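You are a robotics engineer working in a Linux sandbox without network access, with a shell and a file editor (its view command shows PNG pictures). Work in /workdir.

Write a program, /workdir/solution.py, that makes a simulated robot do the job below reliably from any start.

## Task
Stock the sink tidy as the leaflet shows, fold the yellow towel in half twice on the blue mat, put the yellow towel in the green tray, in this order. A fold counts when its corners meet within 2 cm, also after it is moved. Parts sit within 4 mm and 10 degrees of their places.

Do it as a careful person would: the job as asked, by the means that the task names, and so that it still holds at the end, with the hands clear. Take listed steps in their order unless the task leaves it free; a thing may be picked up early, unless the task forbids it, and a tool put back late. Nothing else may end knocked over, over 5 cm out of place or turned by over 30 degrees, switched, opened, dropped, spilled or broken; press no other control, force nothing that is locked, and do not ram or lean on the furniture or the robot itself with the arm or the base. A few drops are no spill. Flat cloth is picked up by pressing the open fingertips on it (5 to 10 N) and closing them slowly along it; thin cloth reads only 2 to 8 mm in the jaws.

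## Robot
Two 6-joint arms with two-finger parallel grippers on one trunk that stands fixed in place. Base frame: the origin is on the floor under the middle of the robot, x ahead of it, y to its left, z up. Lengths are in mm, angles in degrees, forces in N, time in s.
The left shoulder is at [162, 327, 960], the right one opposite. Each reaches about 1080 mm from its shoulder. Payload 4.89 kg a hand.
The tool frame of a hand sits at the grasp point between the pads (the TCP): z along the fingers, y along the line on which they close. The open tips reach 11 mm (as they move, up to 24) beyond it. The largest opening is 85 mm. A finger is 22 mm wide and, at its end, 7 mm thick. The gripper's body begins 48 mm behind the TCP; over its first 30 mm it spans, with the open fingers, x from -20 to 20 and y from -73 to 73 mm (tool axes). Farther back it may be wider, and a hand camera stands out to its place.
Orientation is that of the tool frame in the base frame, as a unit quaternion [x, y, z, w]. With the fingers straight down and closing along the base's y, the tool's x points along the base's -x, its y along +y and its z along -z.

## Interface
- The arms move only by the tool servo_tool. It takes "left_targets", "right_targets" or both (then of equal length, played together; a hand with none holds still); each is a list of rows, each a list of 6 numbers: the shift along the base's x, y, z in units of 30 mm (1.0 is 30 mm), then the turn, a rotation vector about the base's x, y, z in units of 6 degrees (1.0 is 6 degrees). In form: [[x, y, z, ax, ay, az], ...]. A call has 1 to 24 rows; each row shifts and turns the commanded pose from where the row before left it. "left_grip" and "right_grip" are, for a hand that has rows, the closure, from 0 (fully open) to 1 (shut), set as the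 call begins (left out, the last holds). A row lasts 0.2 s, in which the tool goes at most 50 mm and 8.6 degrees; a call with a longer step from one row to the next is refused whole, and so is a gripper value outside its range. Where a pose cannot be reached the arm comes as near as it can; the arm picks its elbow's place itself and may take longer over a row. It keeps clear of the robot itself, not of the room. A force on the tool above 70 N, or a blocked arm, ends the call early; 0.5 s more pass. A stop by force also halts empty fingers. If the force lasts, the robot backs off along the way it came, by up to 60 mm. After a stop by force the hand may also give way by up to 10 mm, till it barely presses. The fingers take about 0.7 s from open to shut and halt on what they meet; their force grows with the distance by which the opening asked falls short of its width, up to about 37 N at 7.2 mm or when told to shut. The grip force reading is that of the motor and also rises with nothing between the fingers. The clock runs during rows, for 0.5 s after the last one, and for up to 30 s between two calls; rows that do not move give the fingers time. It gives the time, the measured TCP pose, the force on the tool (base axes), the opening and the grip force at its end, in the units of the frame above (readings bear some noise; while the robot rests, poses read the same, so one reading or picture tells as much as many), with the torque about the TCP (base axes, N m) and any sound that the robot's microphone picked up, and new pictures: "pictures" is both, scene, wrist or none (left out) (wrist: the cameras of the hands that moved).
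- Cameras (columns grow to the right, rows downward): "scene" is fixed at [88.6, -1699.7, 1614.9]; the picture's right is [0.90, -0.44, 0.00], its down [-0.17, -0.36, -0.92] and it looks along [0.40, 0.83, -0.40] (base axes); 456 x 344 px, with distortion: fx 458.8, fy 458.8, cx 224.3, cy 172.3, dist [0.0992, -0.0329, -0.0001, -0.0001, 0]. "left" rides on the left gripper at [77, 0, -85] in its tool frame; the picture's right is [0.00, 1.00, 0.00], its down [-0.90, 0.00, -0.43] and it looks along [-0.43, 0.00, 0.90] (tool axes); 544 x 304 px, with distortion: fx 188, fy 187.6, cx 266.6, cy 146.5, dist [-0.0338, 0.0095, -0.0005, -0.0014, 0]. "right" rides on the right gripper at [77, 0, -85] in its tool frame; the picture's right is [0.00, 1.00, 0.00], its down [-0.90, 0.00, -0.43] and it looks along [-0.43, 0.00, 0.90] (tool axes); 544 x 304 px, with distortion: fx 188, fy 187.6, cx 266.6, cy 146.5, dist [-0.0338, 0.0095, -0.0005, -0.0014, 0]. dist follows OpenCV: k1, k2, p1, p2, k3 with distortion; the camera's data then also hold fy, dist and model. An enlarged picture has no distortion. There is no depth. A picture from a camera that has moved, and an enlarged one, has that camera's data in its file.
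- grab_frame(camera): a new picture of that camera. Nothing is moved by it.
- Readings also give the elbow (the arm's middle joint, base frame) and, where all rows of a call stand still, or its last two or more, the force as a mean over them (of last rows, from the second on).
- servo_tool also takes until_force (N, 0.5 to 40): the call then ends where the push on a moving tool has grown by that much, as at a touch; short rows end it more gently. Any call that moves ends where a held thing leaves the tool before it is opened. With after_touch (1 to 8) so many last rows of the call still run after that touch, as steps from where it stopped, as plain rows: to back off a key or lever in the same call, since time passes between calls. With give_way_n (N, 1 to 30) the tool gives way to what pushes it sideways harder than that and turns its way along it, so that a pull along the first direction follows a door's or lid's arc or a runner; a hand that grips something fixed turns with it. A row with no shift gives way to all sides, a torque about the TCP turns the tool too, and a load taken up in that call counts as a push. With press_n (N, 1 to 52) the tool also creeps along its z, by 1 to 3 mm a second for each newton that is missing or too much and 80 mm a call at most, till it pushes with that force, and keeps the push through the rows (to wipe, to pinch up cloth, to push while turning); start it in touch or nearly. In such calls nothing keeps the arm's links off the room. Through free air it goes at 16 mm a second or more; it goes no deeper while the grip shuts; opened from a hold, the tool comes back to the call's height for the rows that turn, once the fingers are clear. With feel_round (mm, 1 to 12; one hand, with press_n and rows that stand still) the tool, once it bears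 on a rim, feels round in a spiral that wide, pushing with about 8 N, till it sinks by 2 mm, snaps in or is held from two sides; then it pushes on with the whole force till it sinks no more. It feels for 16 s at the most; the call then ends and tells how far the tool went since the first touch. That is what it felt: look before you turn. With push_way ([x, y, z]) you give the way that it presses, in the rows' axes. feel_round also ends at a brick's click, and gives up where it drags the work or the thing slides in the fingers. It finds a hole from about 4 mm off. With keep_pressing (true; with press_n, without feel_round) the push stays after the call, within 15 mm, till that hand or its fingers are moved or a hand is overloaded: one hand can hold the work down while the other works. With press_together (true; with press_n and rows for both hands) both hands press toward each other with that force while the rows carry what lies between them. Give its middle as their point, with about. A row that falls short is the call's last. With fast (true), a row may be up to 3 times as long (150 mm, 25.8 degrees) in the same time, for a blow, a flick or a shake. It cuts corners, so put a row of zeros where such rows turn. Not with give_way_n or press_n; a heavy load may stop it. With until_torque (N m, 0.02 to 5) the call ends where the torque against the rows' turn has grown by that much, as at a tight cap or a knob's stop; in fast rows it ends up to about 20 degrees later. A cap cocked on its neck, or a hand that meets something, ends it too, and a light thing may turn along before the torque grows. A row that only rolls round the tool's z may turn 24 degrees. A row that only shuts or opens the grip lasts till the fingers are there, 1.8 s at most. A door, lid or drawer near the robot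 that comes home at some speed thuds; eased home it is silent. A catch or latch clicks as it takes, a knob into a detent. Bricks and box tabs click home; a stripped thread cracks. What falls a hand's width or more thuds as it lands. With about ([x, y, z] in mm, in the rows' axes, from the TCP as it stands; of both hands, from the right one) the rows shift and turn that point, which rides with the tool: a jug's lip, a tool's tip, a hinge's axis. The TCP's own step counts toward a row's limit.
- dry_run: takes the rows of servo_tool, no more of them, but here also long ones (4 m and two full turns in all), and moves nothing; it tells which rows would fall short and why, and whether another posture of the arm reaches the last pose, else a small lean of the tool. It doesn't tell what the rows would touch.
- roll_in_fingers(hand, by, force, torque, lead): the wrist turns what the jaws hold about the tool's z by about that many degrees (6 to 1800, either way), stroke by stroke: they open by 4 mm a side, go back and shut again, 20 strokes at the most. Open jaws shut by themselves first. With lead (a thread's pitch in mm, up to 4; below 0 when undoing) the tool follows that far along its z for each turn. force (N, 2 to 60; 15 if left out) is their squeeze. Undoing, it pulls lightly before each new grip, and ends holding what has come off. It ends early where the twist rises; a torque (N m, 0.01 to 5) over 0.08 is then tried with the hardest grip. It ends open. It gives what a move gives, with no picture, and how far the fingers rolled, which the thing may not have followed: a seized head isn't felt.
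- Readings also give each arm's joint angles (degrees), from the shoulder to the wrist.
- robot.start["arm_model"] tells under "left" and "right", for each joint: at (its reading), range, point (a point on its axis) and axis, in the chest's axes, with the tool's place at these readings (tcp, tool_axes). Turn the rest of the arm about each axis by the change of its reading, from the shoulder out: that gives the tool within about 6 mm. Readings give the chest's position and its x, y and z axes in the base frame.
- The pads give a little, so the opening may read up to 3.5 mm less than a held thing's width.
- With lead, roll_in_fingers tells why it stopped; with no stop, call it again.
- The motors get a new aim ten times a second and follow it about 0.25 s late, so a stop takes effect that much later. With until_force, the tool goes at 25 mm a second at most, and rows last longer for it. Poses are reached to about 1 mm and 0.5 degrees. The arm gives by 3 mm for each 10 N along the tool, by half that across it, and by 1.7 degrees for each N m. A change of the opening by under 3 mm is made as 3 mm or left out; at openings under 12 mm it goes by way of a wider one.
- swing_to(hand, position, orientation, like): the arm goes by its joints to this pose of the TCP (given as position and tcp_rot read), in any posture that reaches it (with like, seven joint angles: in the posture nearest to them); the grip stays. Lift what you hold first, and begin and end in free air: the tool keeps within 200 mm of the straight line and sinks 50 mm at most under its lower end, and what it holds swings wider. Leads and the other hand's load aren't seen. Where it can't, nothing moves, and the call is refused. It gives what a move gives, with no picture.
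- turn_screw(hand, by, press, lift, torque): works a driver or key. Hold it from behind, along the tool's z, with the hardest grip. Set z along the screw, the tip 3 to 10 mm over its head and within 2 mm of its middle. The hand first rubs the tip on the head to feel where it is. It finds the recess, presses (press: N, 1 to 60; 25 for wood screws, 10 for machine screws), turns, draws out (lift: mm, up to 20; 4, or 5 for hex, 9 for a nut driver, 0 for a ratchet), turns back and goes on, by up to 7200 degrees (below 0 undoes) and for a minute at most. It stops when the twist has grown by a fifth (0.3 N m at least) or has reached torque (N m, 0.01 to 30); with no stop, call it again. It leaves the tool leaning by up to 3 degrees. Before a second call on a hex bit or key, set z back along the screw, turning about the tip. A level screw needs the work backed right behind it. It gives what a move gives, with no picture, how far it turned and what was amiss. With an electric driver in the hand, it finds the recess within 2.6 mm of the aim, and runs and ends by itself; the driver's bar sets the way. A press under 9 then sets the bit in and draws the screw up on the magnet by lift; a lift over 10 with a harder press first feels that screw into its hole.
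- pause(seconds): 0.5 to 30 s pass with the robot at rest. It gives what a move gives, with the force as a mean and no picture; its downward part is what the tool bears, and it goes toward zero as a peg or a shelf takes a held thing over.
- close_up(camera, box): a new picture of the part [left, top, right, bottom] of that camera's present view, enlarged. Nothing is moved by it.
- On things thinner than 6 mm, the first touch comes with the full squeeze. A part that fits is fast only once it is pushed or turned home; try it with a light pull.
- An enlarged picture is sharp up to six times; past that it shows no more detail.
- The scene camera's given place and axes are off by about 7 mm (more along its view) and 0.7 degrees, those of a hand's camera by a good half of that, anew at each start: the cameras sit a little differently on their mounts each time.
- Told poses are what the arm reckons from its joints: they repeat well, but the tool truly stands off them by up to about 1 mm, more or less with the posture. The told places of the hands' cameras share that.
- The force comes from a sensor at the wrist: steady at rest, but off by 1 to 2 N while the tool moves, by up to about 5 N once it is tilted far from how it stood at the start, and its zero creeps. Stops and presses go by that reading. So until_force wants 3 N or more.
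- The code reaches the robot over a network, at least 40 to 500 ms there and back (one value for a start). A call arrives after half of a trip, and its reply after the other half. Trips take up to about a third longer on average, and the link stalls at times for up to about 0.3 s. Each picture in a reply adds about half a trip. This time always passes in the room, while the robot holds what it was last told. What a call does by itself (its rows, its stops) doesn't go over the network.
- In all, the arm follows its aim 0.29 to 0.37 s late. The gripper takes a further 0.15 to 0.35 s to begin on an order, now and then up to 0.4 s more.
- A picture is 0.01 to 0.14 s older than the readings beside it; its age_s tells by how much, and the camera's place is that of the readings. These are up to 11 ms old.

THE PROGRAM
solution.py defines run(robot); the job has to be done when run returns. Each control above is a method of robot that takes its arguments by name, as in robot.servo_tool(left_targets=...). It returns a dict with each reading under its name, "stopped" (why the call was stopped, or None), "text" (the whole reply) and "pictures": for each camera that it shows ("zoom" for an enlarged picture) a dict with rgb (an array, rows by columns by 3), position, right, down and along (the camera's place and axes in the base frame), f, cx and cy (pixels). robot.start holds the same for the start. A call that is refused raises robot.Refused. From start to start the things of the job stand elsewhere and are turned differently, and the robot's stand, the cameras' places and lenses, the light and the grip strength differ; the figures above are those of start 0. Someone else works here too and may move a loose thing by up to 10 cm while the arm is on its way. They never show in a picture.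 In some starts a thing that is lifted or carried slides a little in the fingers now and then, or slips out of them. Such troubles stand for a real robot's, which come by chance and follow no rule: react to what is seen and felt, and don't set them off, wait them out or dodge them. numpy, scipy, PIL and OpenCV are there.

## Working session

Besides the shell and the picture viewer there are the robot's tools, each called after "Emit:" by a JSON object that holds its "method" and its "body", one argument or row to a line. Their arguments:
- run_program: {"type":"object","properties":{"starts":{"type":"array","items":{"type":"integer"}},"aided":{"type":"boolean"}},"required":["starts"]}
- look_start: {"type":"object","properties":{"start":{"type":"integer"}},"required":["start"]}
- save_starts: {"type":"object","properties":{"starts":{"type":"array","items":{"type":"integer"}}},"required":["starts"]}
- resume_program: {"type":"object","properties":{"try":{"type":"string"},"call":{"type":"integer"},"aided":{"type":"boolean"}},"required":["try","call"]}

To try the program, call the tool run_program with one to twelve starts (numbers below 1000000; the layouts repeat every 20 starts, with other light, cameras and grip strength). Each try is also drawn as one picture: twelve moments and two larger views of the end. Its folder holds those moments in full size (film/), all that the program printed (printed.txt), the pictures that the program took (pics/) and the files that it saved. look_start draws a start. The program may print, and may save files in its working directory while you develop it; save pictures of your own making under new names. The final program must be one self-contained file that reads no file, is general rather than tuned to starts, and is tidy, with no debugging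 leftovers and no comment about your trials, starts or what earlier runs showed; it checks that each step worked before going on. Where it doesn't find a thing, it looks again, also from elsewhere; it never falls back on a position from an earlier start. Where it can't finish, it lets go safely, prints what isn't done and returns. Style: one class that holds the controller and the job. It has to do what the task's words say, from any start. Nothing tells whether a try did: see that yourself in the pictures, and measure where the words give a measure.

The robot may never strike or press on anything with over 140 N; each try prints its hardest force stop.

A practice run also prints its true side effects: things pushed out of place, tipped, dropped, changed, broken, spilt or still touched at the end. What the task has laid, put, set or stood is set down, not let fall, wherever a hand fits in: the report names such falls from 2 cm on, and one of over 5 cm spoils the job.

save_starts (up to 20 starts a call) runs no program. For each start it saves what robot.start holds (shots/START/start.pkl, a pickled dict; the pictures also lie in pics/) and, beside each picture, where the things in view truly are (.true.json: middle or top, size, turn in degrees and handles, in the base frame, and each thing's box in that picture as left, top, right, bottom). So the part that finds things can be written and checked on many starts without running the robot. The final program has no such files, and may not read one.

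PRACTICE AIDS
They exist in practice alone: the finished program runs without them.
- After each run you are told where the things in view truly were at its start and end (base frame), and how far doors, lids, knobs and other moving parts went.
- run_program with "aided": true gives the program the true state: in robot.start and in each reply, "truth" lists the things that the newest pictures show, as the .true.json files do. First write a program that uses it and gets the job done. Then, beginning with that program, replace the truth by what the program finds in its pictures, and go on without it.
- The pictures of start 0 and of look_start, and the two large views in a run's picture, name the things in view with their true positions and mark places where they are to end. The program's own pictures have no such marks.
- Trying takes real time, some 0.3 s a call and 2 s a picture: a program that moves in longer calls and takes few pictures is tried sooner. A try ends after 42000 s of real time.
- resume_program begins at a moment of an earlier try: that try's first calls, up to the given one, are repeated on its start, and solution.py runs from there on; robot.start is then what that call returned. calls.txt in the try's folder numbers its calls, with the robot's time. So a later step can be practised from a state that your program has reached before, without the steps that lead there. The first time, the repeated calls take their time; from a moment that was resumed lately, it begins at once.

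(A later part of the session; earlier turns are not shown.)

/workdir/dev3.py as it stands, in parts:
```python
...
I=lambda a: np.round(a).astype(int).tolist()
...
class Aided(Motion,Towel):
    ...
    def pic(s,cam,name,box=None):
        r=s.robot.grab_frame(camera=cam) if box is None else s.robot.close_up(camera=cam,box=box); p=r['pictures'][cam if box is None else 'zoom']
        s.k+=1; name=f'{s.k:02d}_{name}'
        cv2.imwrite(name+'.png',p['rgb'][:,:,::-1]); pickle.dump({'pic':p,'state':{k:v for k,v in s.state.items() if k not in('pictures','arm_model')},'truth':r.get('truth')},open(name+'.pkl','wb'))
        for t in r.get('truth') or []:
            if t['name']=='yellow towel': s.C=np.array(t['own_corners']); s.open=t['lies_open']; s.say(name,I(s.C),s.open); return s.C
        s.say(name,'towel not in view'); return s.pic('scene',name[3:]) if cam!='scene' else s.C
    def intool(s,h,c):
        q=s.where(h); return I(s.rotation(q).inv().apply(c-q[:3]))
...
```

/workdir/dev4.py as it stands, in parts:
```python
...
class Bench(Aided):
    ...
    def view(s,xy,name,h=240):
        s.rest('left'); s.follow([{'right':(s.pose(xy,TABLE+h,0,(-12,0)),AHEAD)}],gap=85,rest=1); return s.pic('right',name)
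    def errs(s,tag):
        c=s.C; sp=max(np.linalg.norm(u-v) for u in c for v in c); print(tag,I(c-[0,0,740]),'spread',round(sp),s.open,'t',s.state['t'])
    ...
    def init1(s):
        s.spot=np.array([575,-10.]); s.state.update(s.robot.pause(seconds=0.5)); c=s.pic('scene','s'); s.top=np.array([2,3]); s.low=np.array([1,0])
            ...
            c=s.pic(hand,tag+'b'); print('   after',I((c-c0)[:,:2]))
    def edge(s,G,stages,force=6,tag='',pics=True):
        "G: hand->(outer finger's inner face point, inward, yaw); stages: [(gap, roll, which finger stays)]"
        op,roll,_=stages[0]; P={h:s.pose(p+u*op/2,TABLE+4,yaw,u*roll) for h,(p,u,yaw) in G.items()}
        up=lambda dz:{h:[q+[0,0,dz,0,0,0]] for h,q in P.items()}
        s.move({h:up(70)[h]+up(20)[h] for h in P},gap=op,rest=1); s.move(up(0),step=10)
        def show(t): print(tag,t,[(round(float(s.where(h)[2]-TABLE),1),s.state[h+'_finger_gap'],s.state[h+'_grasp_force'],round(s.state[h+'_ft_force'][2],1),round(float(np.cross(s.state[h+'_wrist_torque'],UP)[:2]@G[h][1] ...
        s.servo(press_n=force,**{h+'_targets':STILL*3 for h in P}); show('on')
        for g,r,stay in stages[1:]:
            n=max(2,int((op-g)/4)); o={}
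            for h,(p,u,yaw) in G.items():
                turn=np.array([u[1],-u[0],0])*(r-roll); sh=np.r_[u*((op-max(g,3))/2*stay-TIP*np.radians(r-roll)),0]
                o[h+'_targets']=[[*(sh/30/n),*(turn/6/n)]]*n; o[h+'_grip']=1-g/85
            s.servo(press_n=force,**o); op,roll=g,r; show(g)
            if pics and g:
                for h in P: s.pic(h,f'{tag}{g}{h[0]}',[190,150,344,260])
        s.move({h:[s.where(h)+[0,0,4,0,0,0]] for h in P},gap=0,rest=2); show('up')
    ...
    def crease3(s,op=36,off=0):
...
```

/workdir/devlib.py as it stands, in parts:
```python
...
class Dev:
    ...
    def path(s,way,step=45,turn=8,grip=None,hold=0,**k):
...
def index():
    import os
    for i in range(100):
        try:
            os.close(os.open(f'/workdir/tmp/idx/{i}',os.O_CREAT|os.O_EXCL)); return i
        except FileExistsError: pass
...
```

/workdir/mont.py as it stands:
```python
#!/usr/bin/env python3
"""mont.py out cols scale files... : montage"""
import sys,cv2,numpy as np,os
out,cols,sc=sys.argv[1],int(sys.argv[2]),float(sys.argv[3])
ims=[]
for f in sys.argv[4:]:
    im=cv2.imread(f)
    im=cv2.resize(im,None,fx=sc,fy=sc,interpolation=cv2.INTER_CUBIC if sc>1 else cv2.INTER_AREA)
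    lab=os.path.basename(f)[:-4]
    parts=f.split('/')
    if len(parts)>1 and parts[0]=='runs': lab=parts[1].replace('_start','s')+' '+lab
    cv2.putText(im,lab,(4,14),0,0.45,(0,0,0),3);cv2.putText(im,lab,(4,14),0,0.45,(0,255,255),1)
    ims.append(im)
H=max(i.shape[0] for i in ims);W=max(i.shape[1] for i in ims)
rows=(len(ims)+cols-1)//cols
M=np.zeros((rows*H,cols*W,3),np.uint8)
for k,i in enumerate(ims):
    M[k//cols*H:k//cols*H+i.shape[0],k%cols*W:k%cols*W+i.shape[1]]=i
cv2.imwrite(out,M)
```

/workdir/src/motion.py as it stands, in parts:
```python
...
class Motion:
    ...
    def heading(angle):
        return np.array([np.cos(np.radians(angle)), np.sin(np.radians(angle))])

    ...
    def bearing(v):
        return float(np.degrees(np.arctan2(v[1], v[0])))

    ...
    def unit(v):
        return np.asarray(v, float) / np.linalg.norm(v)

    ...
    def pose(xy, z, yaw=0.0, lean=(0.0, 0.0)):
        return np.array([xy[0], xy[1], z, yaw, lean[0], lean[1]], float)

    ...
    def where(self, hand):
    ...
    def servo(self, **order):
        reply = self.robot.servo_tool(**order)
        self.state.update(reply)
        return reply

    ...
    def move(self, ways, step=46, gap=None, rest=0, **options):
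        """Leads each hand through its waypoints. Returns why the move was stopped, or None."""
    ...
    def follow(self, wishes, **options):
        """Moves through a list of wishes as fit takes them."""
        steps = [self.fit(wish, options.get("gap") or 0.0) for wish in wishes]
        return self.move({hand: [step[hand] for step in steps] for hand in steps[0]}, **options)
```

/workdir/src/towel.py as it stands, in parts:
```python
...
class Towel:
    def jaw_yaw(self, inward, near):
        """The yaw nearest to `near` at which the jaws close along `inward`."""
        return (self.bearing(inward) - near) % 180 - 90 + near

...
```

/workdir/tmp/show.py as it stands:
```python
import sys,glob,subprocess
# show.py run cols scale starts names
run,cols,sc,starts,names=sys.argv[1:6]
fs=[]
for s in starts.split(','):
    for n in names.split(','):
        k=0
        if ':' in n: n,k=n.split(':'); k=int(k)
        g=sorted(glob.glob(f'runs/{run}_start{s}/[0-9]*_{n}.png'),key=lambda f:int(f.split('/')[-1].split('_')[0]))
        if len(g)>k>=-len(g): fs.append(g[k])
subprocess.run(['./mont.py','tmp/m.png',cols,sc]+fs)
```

Emit:
{"method": "resume_program", "body": {
  "try": "019_start3",
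  "call": 58,
  "aided": true
}}

```text
start 3: the program ran to its end; ended at 165 s after 19 calls; force stops 0; side effects: none; picture: runs/020_start3/film.png
truly, at the start (base frame, mm): white sink tidy middle [442.0, -69.0, 762.0], turned 0.0 degrees; small dish soap bottle middle [350.0, 58.0, 808.0], turned 0.0 degrees; wooden palm brush middle [350.0, -20.0, 775.0], turned 180.0 degrees; black sink stopper middle [350.0, -94.0, 760.0], turned 180.0 degrees; blue scouring block middle [350.0, -156.0, 765.0], turned 0.0 degrees; pink soap bar middle [350.0, -211.0, 764.0], turned 0.0 degrees; yellow towel middle [728.0, -13.0, 760.0], its own corners [[655.0, -66.0, 743.0], [645.0, 98.0, 742.0], [733.0, 63.0, 767.0], [812.0, -109.0, 741.0]], 25% lying open; blue mat top [715.0, 10.0, 740.0], turned 0.0 degrees; linen tray top [1021.0, 18.0, 744.0], turned 26.0 degrees; sink tidy leaflet middle [452.0, 335.0, 873.0], turned 8.0 degrees; small brown tray middle [392.0, -70.0, 746.0], turned 0.0 degrees
truly, at the end (base frame, mm): white sink tidy middle [442.0, -69.0, 762.0], turned 0.0 degrees; small dish soap bottle middle [350.0, 58.0, 808.0], turned 0.0 degrees; wooden palm brush middle [350.0, -20.0, 775.0], turned 180.0 degrees; black sink stopper middle [350.0, -94.0, 760.0], turned 180.0 degrees; blue scouring block middle [350.0, -156.0, 765.0], turned 0.0 degrees; pink soap bar middle [350.0, -211.0, 764.0], turned 0.0 degrees; yellow towel middle [995.0, 7.0, 761.0], its own corners [[1026.0, 54.0, 745.0], [1006.0, 69.0, 746.0], [985.0, 125.0, 756.0], [1003.0, 58.0, 747.0]], 21% lying open; blue mat top [715.0, 10.0, 740.0], turned 0.0 degrees; linen tray top [1015.0, 16.0, 744.0], turned 26.0 degrees; green tray middle [1015.0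, 16.0, 754.0], turned 26.0 degrees; sink tidy leaflet middle [452.0, 335.0, 873.0], turned 8.0 degrees; white stem middle [1320.0, -11.0, 773.0], turned 180.0 degrees; small brown tray middle [392.0, -70.0, 746.0], turned 0.0 degrees; pizza box leaflet middle [920.0, 368.0, 873.0], turned 0.0 degrees; new seal middle [1320.0, -91.0, 754.0], turned 180.0 degrees; steel spring middle [1295.0, -166.0, 748.0], turned 180.0 degrees
K on [(0.6, 44.8, 1.7, 6.9, 0.15)] 137.7
K 26 [(2.3, 26.5, 1.3, 6.6, 0.07)] 139.6
K 0 [(6.1, 6.9, 32.3, 11.5, -0.16)] 142.6
K up [(8.6, 5.6, 27.2, 7.6, -0.13)] 144.2
flag [[628, -75, 13], [621, -59, 10], [631, -36, 25], [614, -60, 28]] spread 41 0.1 t 147.7
over [[1027, 45, 24], [1022, 56, 26], [1039, 86, 59], [1005, 57, 36]] spread 55 0.11 t 153.0
END [[1026, 54, 5], [1006, 69, 6], [985, 125, 16], [1003, 58, 7]] spread 83 0.21 t 164.2
```

```bash
cd /workdir; python3 tmp/show.py 020 2 1.3 3 flag,flagl,over,end; tail -8 runs/020_start3/log.txt | cut -c1-170
```

```text
02_flag [[628, -75, 753], [621, -59, 750], [631, -36, 765], [614, -60, 768]] 0.1
03_flagl [[624, -73, 754], [616, -57, 752], [629, -33, 766], [609, -60, 770]] 0.1
  mv t 153.0 {'r': [1048, 31, 920, -64, 56, 27]} [('r', [131, 24])] apart 202 err [1] gap [23.9, 3.2] 
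04_over [[1027, 45, 764], [1022, 56, 766], [1039, 86, 799], [1005, 57, 776]] 0.11
  mv t 157.2 {'r': [956, -14, 762, -64, 27, 13]} [('r', [-12, 14])] apart 289 err [1] gap [23.9, 2.8] 
  mv t 161.3 {'r': [934, -25, 853, -64, 27, 13]} [('r', [-11, 63])] apart 284 err [1] gap [23.9, 23.9] 
  mv t 164.2 {'r': [981, -12, 940, 0, 29, 13]} [('r', [76, 31])] apart 263 err [1] gap [23.9, 85.3] 
05_end [[1026, 54, 745], [1006, 69, 746], [985, 125, 756], [1003, 58, 747]] 0.21
```

View /workdir/tmp/m.png

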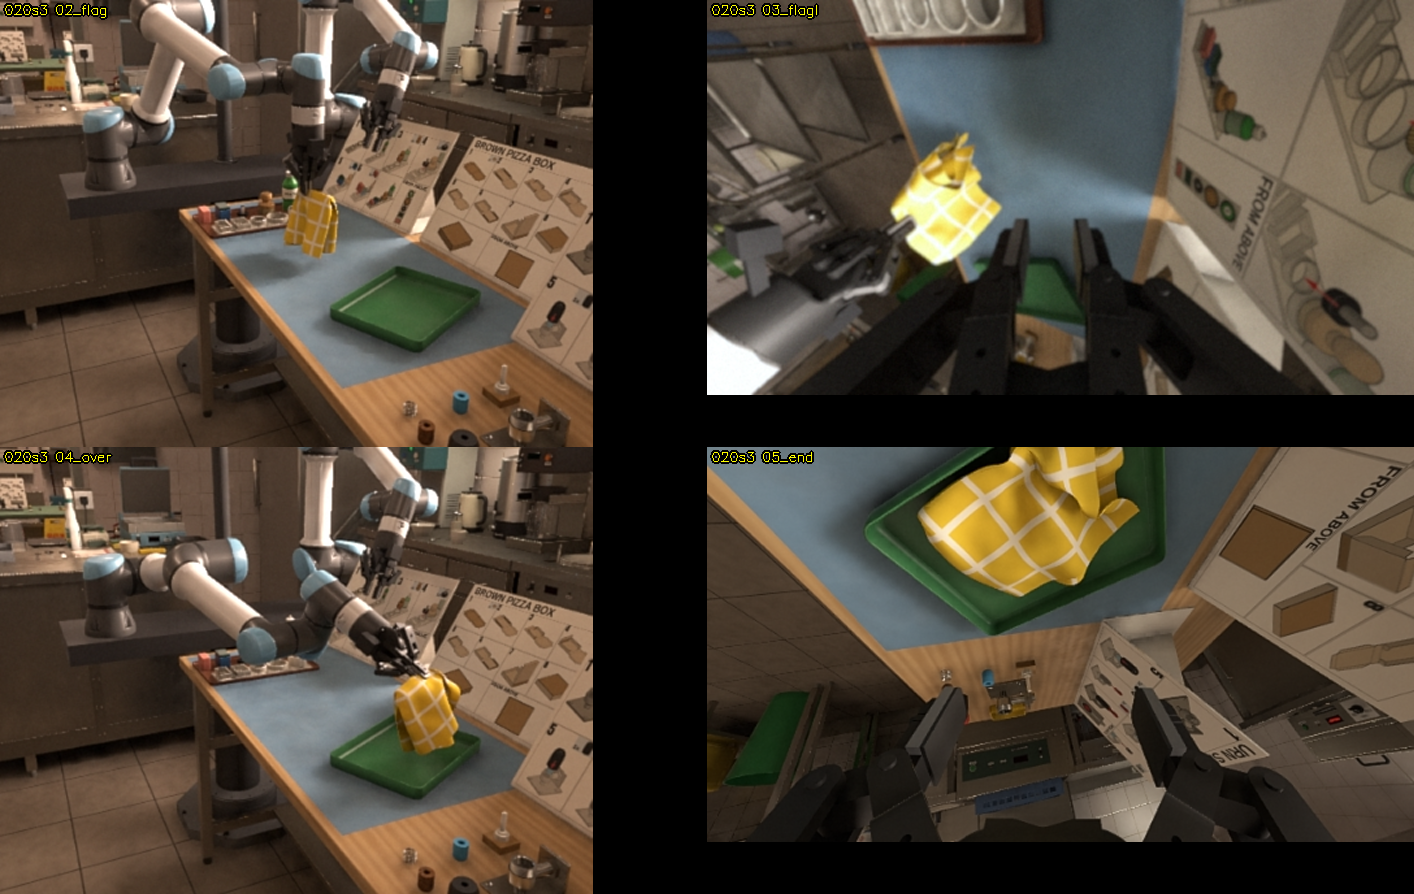

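```bash
cd /workdir
cat >> dev4.py <<'E'
    def lay3(s):
        f=s.f; W=[f(-62,150),f(-60,135),f(-35,118),f(20,75),f(80,28),f(92,13)]
        s.move({h:[w[h][0] for w in W] for h in HANDS},step=22)
        s.servo(**{h+'_targets':STILL*2 for h in HANDS},**{h+'_grip':1-24/85 for h in HANDS})
        s.move({h:[s.where(h)+[*(s.e*5),28,0,0,0],s.where(h)+[*(s.e*15),90,0,0,0]] for h in HANDS},step=22)
        s.view(s.q2['right'][:2]-s.nn*50,'fold2',200); s.errs('FOLD2')
    def stack(s,stages=((56,5,0),(32,8,1),(0,12,0)),H=265):
        c=s.C[:,:2]; u=s.unit(s.nn*0.8+s.e*0.6); v=np.array([-u[1],u[0]]); p=u*((c@u).min()-3)+v*((c@v).max()+(c@v).min())/2
        yaw=s.jaw_yaw(u,0); s.edge({'right':(p,u,yaw)},stages,tag='K',pics=False)
        q=s.where('right'); s.move({'right':[q+[*(u*10),50,0,0,0]]},step=20); s.pic('right','kup',[170,110,364,250]); print([s.intool('right',x) for x in s.C])
        s.move({'right':[s.pose(q[:2]+u*45,TABLE+150,yaw),s.pose(q[:2]+u*110,TABLE+H,yaw)]},step=30,rest=2); s.pic('scene','flag'); s.errs('flag')
        c,ty=s.tray; a=s.heading(ty+90); w=s.unit(a*0.8+np.array([a[1],-a[0]])*-0.6)
        w=w*np.sign(w@s.unit(c-[60,-420])); y2=yaw+(s.bearing(w)-s.bearing(u)+180)%360-180; print('w',w,y2)
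        W=lambda d,z,l:{'right':(s.pose(c+w*d,TABLE+z,y2,w*l),None)}
        s.follow([W(90,H,0)],step=30,rest=2); s.pic('scene','over')
        s.follow([W(100,215,0),W(65,190,5),W(0,125,10),W(-70,50,15),W(-92,20,15)],step=22)
        s.servo(right_targets=STILL*2,right_grip=1-18/85); q=s.where('right')
        s.move({'right':[q+[0,0,30,0,0,0],q+[0,0,90,0,0,0]]},step=16)
        s.follow([{'right':(s.pose(c+[0,0],TABLE+230,0),None)}],gap=85,rest=1); s.pic('right','end'); s.errs('END')
E
cat > solution.py <<'E'
import sys; sys.path.insert(0,'/workdir')
from dev4 import *
def run(robot):
    d=Bench(robot,3); d.init1(); d.crease3(off=-19); d.lay3(); d.stack()
E
```

```text
(no output)
```

Emit:
{"method": "resume_program", "body": {
  "try": "016_start3",
  "call": 34,
  "aided": true
}}

```text
start 3: the program ran to its end; ended at 158 s after 41 calls; force stops 0; side effects: none; picture: runs/021_start3/film.png
truly, at the start (base frame, mm): white sink tidy middle [442.0, -69.0, 762.0], turned 0.0 degrees; small dish soap bottle middle [350.0, 58.0, 808.0], turned 0.0 degrees; wooden palm brush middle [350.0, -20.0, 775.0], turned 180.0 degrees; black sink stopper middle [350.0, -94.0, 760.0], turned 180.0 degrees; blue scouring block middle [350.0, -156.0, 765.0], turned 0.0 degrees; pink soap bar middle [350.0, -211.0, 764.0], turned 0.0 degrees; yellow towel middle [728.0, -13.0, 760.0], its own corners [[655.0, -66.0, 743.0], [645.0, 98.0, 742.0], [733.0, 63.0, 767.0], [812.0, -109.0, 741.0]], 25% lying open; blue mat top [715.0, 10.0, 740.0], turned 0.0 degrees; linen tray top [1021.0, 18.0, 744.0], turned 26.0 degrees; sink tidy leaflet middle [452.0, 335.0, 873.0], turned 8.0 degrees; small brown tray middle [392.0, -70.0, 746.0], turned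 0.0 degrees
truly, at the end (base frame, mm): white sink tidy middle [442.0, -69.0, 762.0], turned 0.0 degrees; small dish soap bottle middle [350.0, 58.0, 808.0], turned 0.0 degrees; wooden palm brush middle [350.0, -20.0, 775.0], turned 180.0 degrees; black sink stopper middle [350.0, -94.0, 760.0], turned 180.0 degrees; blue scouring block middle [350.0, -156.0, 765.0], turned 0.0 degrees; pink soap bar middle [350.0, -211.0, 764.0], turned 0.0 degrees; yellow towel middle [1070.0, -13.0, 764.0], its own corners [[1037.0, -88.0, 745.0], [1067.0, -31.0, 745.0], [1031.0, -44.0, 745.0], [1018.0, -98.0, 745.0]], 21% lying open; blue mat top [715.0, 10.0, 740.0], turned 0.0 degrees; linen tray top [1021.0, 18.0, 744.0], turned 26.0 degrees; green tray middle [1021.0, 18.0, 754.0], turned 26.0 degrees; sink tidy leaflet middle [452.0, 335.0, 873.0], turned 8.0 degrees; white stem middle [1320.0, -11.0, 773.0], turned 180.0 degrees; pizza box leaflet middle [920.0, 368.0, 873.0], turned 0.0 degrees; new seal middle [1320.0, -91.0, 754.0], turned 180.0 degrees; steel spring middle [1295.0, -166.0, 748.0], turned 180.0 degrees
H on [(0.8, 36.8, 1.0, 7.0, 0.24)] 85.8
H 21 [(2.0, 21.1, 1.7, 6.3, 0.18)] 87.5
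H 0 [(4.6, 3.2, 42.8, 10.5, -0.02)] 90.6
H up [(7.2, 2.4, 42.8, 7.3, -0.01)] 92.3
C z [np.float64(0.4)] dt 6.4 [(2.4, 8.8)] [2.4]
hang [[583, -10, 40], [609, 23, 1], [596, 13, 14], [578, -63, 68]] spread 113 0.14 t 110.9
FOLD2 [[591, -59, 1], [607, -25, 1], [591, -36, 1], [599, -68, 7]] spread 44 0.26 t 124.6
K on [(-0.2, 56.4, 0.9, 2.0, -0.06)] 131.3
K 32 [(2.9, 30.0, 0.1, 5.1, -0.05)] 133.6
K 0 [(4.9, 3.6, 42.7, 6.2, -0.03)] 136.2
K up [(6.9, 3.6, 43.2, 0.9, -0.04)] 137.9
[[-5, -1, -4], [11, -13, 10], [18, -2, -11], [-12, -1, -21]]
flag [[709, 27, 269], [690, 30, 255], [695, 44, 275], [713, 20, 286]] spread 40 0.1 t 143.7
w [ 0.9 -0.5] -117.13010235415598
END [[1037, -88, 5], [1067, -31, 5], [1031, -44, 5], [1018, -98, 5]] spread 83 0.21 t 157.5
```

```bash
cd /workdir; python3 tmp/show.py 021 3 1 3 fold2,kup,flag,over,end; tail -8 runs/021_start3/log.txt | cut -c1-170
```

```text
  mv t 143.7 {'r': [707, 31, 1005, -54, 0, 0]} [('r', [75, 72])] apart 230 err [0] gap [23.7, 3.6] 
06_flag [[709, 27, 1009], [690, 30, 995], [695, 44, 1015], [713, 20, 1026]] 0.1
  mv t 148.3 {'r': [1101, -23, 1005, -117, 56, 21]} [('r', [193, -11])] apart 231 err [17] gap [23.7, 3.2] 
07_over [[1081, -24, 1004], [1082, -4, 993], [1078, -7, 1020], [1065, -37, 1008]] 0.1
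  mv t 150.2 {'r': [939, 60, 760, -117, 27, 1]} [('r', [-11, -14])] apart 351 err [291] gap [23.7, 3.2] 
  mv t 153.4 {'r': [1087, -23, 1086, -115, 55, 21]} [('r', [204, -14])] apart 418 err [75] gap [23.7, 18.3] 
  mv t 157.5 {'r': [1021, 18, 970, 0, 44, 20]} [('r', [183, 0])] apart 393 err [1] gap [23.7, 85.3] 
08_end [[1037, -88, 745], [1067, -31, 745], [1031, -44, 745], [1018, -98, 745]] 0.21
```

View /workdir/tmp/m.png

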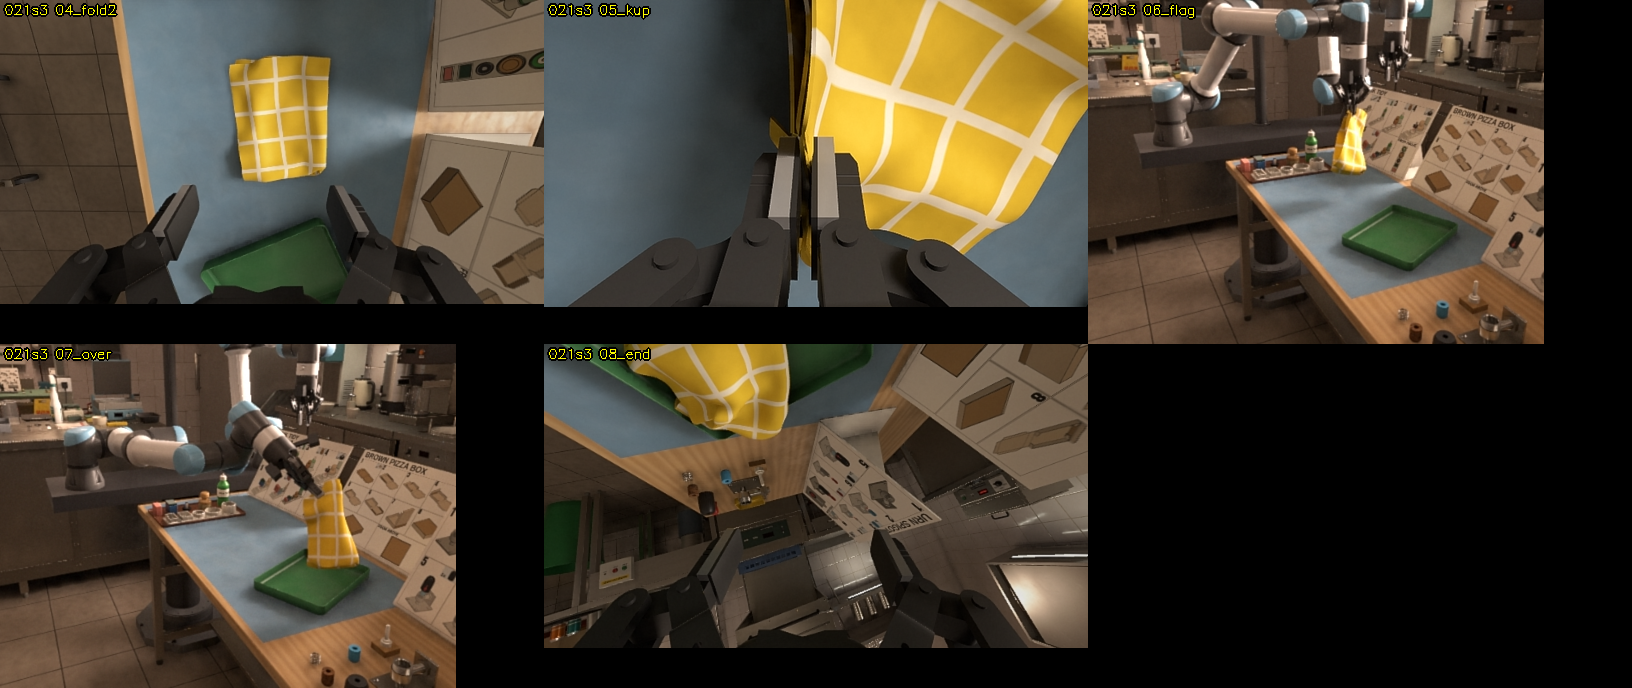

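```bash
cd /workdir
cat >> dev4.py <<'E'
    def cone(s,var):
        x,y=s.spot; c=s.pic('scene','s')
        u=s.heading(-15 if s.short else -105); v=s.heading(-105 if s.short else 165)
        s.follow([{'left':(s.pose((x+20,y+210),TABLE+210,-90,(0,-35)),None)}],gap=85)
        if var%2: b=s.unit(u+v); G=(c[1,:2]-b*2,b,s.jaw_yaw(b,20)); op=42
        else: G=(c[1,:2]+v*12-u*4,u,s.jaw_yaw(u,30)); op=36
        P=s.fit({'right':(s.pose(G[0]+G[1]*op/2,TABLE+5,G[2]),s.heading(G[2]))},op)['right']; print('pitch',I(P[4:]))
        s.edge({'right':G},[(op,2.5,0),(op-16,4,1),(0,8,0)],tag='A',pics=False,lean=P[4:])
        q=s.where('right'); R=lambda dx,h,yaw: {'right':(s.pose((x+dx,y-20),TABLE+h,yaw),None)}
        s.follow([{'right':(q+[0,0,80,0,0,0],None)},{'right':(s.pose((q[:2]+s.spot+[100,0])/2,TABLE+330,q[3]),None)}],step=40)
        for k,yaw in enumerate((-130,-70,-10,50,110,170)):
            s.follow(([R(150,400,yaw-40)] if k else [])+[R(40,495,yaw)],step=45,rest=4); c=s.pic('scene','s'); p=s.where('right')[:3]
            if s.state['right_finger_gap']<0.4: print('lost'); return
            print(k,'gap',s.state['right_finger_gap'],[(round(s.bearing(c[i]-p)),round(np.hypot(*(c[i]-p)[:2])),round(c[i,2]-p[2])) for i in (0,2,3)],s.intool('right',c[1]))
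            W=[(40,452),(120,410),(200,345),(270,260)] if var//2%2 else [(40,440),(75,395),(150,320),(260,230)]
            s.follow([R(dx,h,yaw) for dx,h in W],step=30,rest=1)
            s.pic('left',f'trail{k}',[130,20,414,200])
E
python3 - <<'E'
s=open('/workdir/dev4.py').read()
s=s.replace("def edge(s,G,stages,force=6,tag='',pics=True):","def edge(s,G,stages,force=6,tag='',pics=True,lean=np.zeros(2)):")
s=s.replace("P={h:s.pose(p+u*op/2,TABLE+4,yaw,u*roll) for","P={h:s.pose(p+u*op/2+lean*8/max(12,np.linalg.norm(lean)),TABLE+3+11*np.sin(np.radians(np.linalg.norm(lean))),yaw,u*roll+lean) for")
s=s.replace("        s.servo(press_n=force,**{h+'_targets':STILL*3 for h in P}); show('on')","""        f0={h:s.state[h+'_ft_force'][2] for h in P}
        for k in range(3):
            s.servo(press_n=force,**{h+'_targets':STILL*3 for h in P})
            if min(s.state[h+'_ft_force'][2] for h in P)>force*0.55: break
        show('on')""")
s=s.replace("def show(t): print(tag,t,","def show(t): (print if t in ('on','up') else s.say)(tag,t,")
open('/workdir/dev4.py','w').write(s)
E
cat > solution.py <<'E'
import sys; sys.path.insert(0,'/workdir')
from dev4 import *
def run(robot):
    d=Bench(robot); var=index(); print('var',var%4); d.cone(var)
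E
rm -f tmp/idx/*
```

```text
(no output)
```

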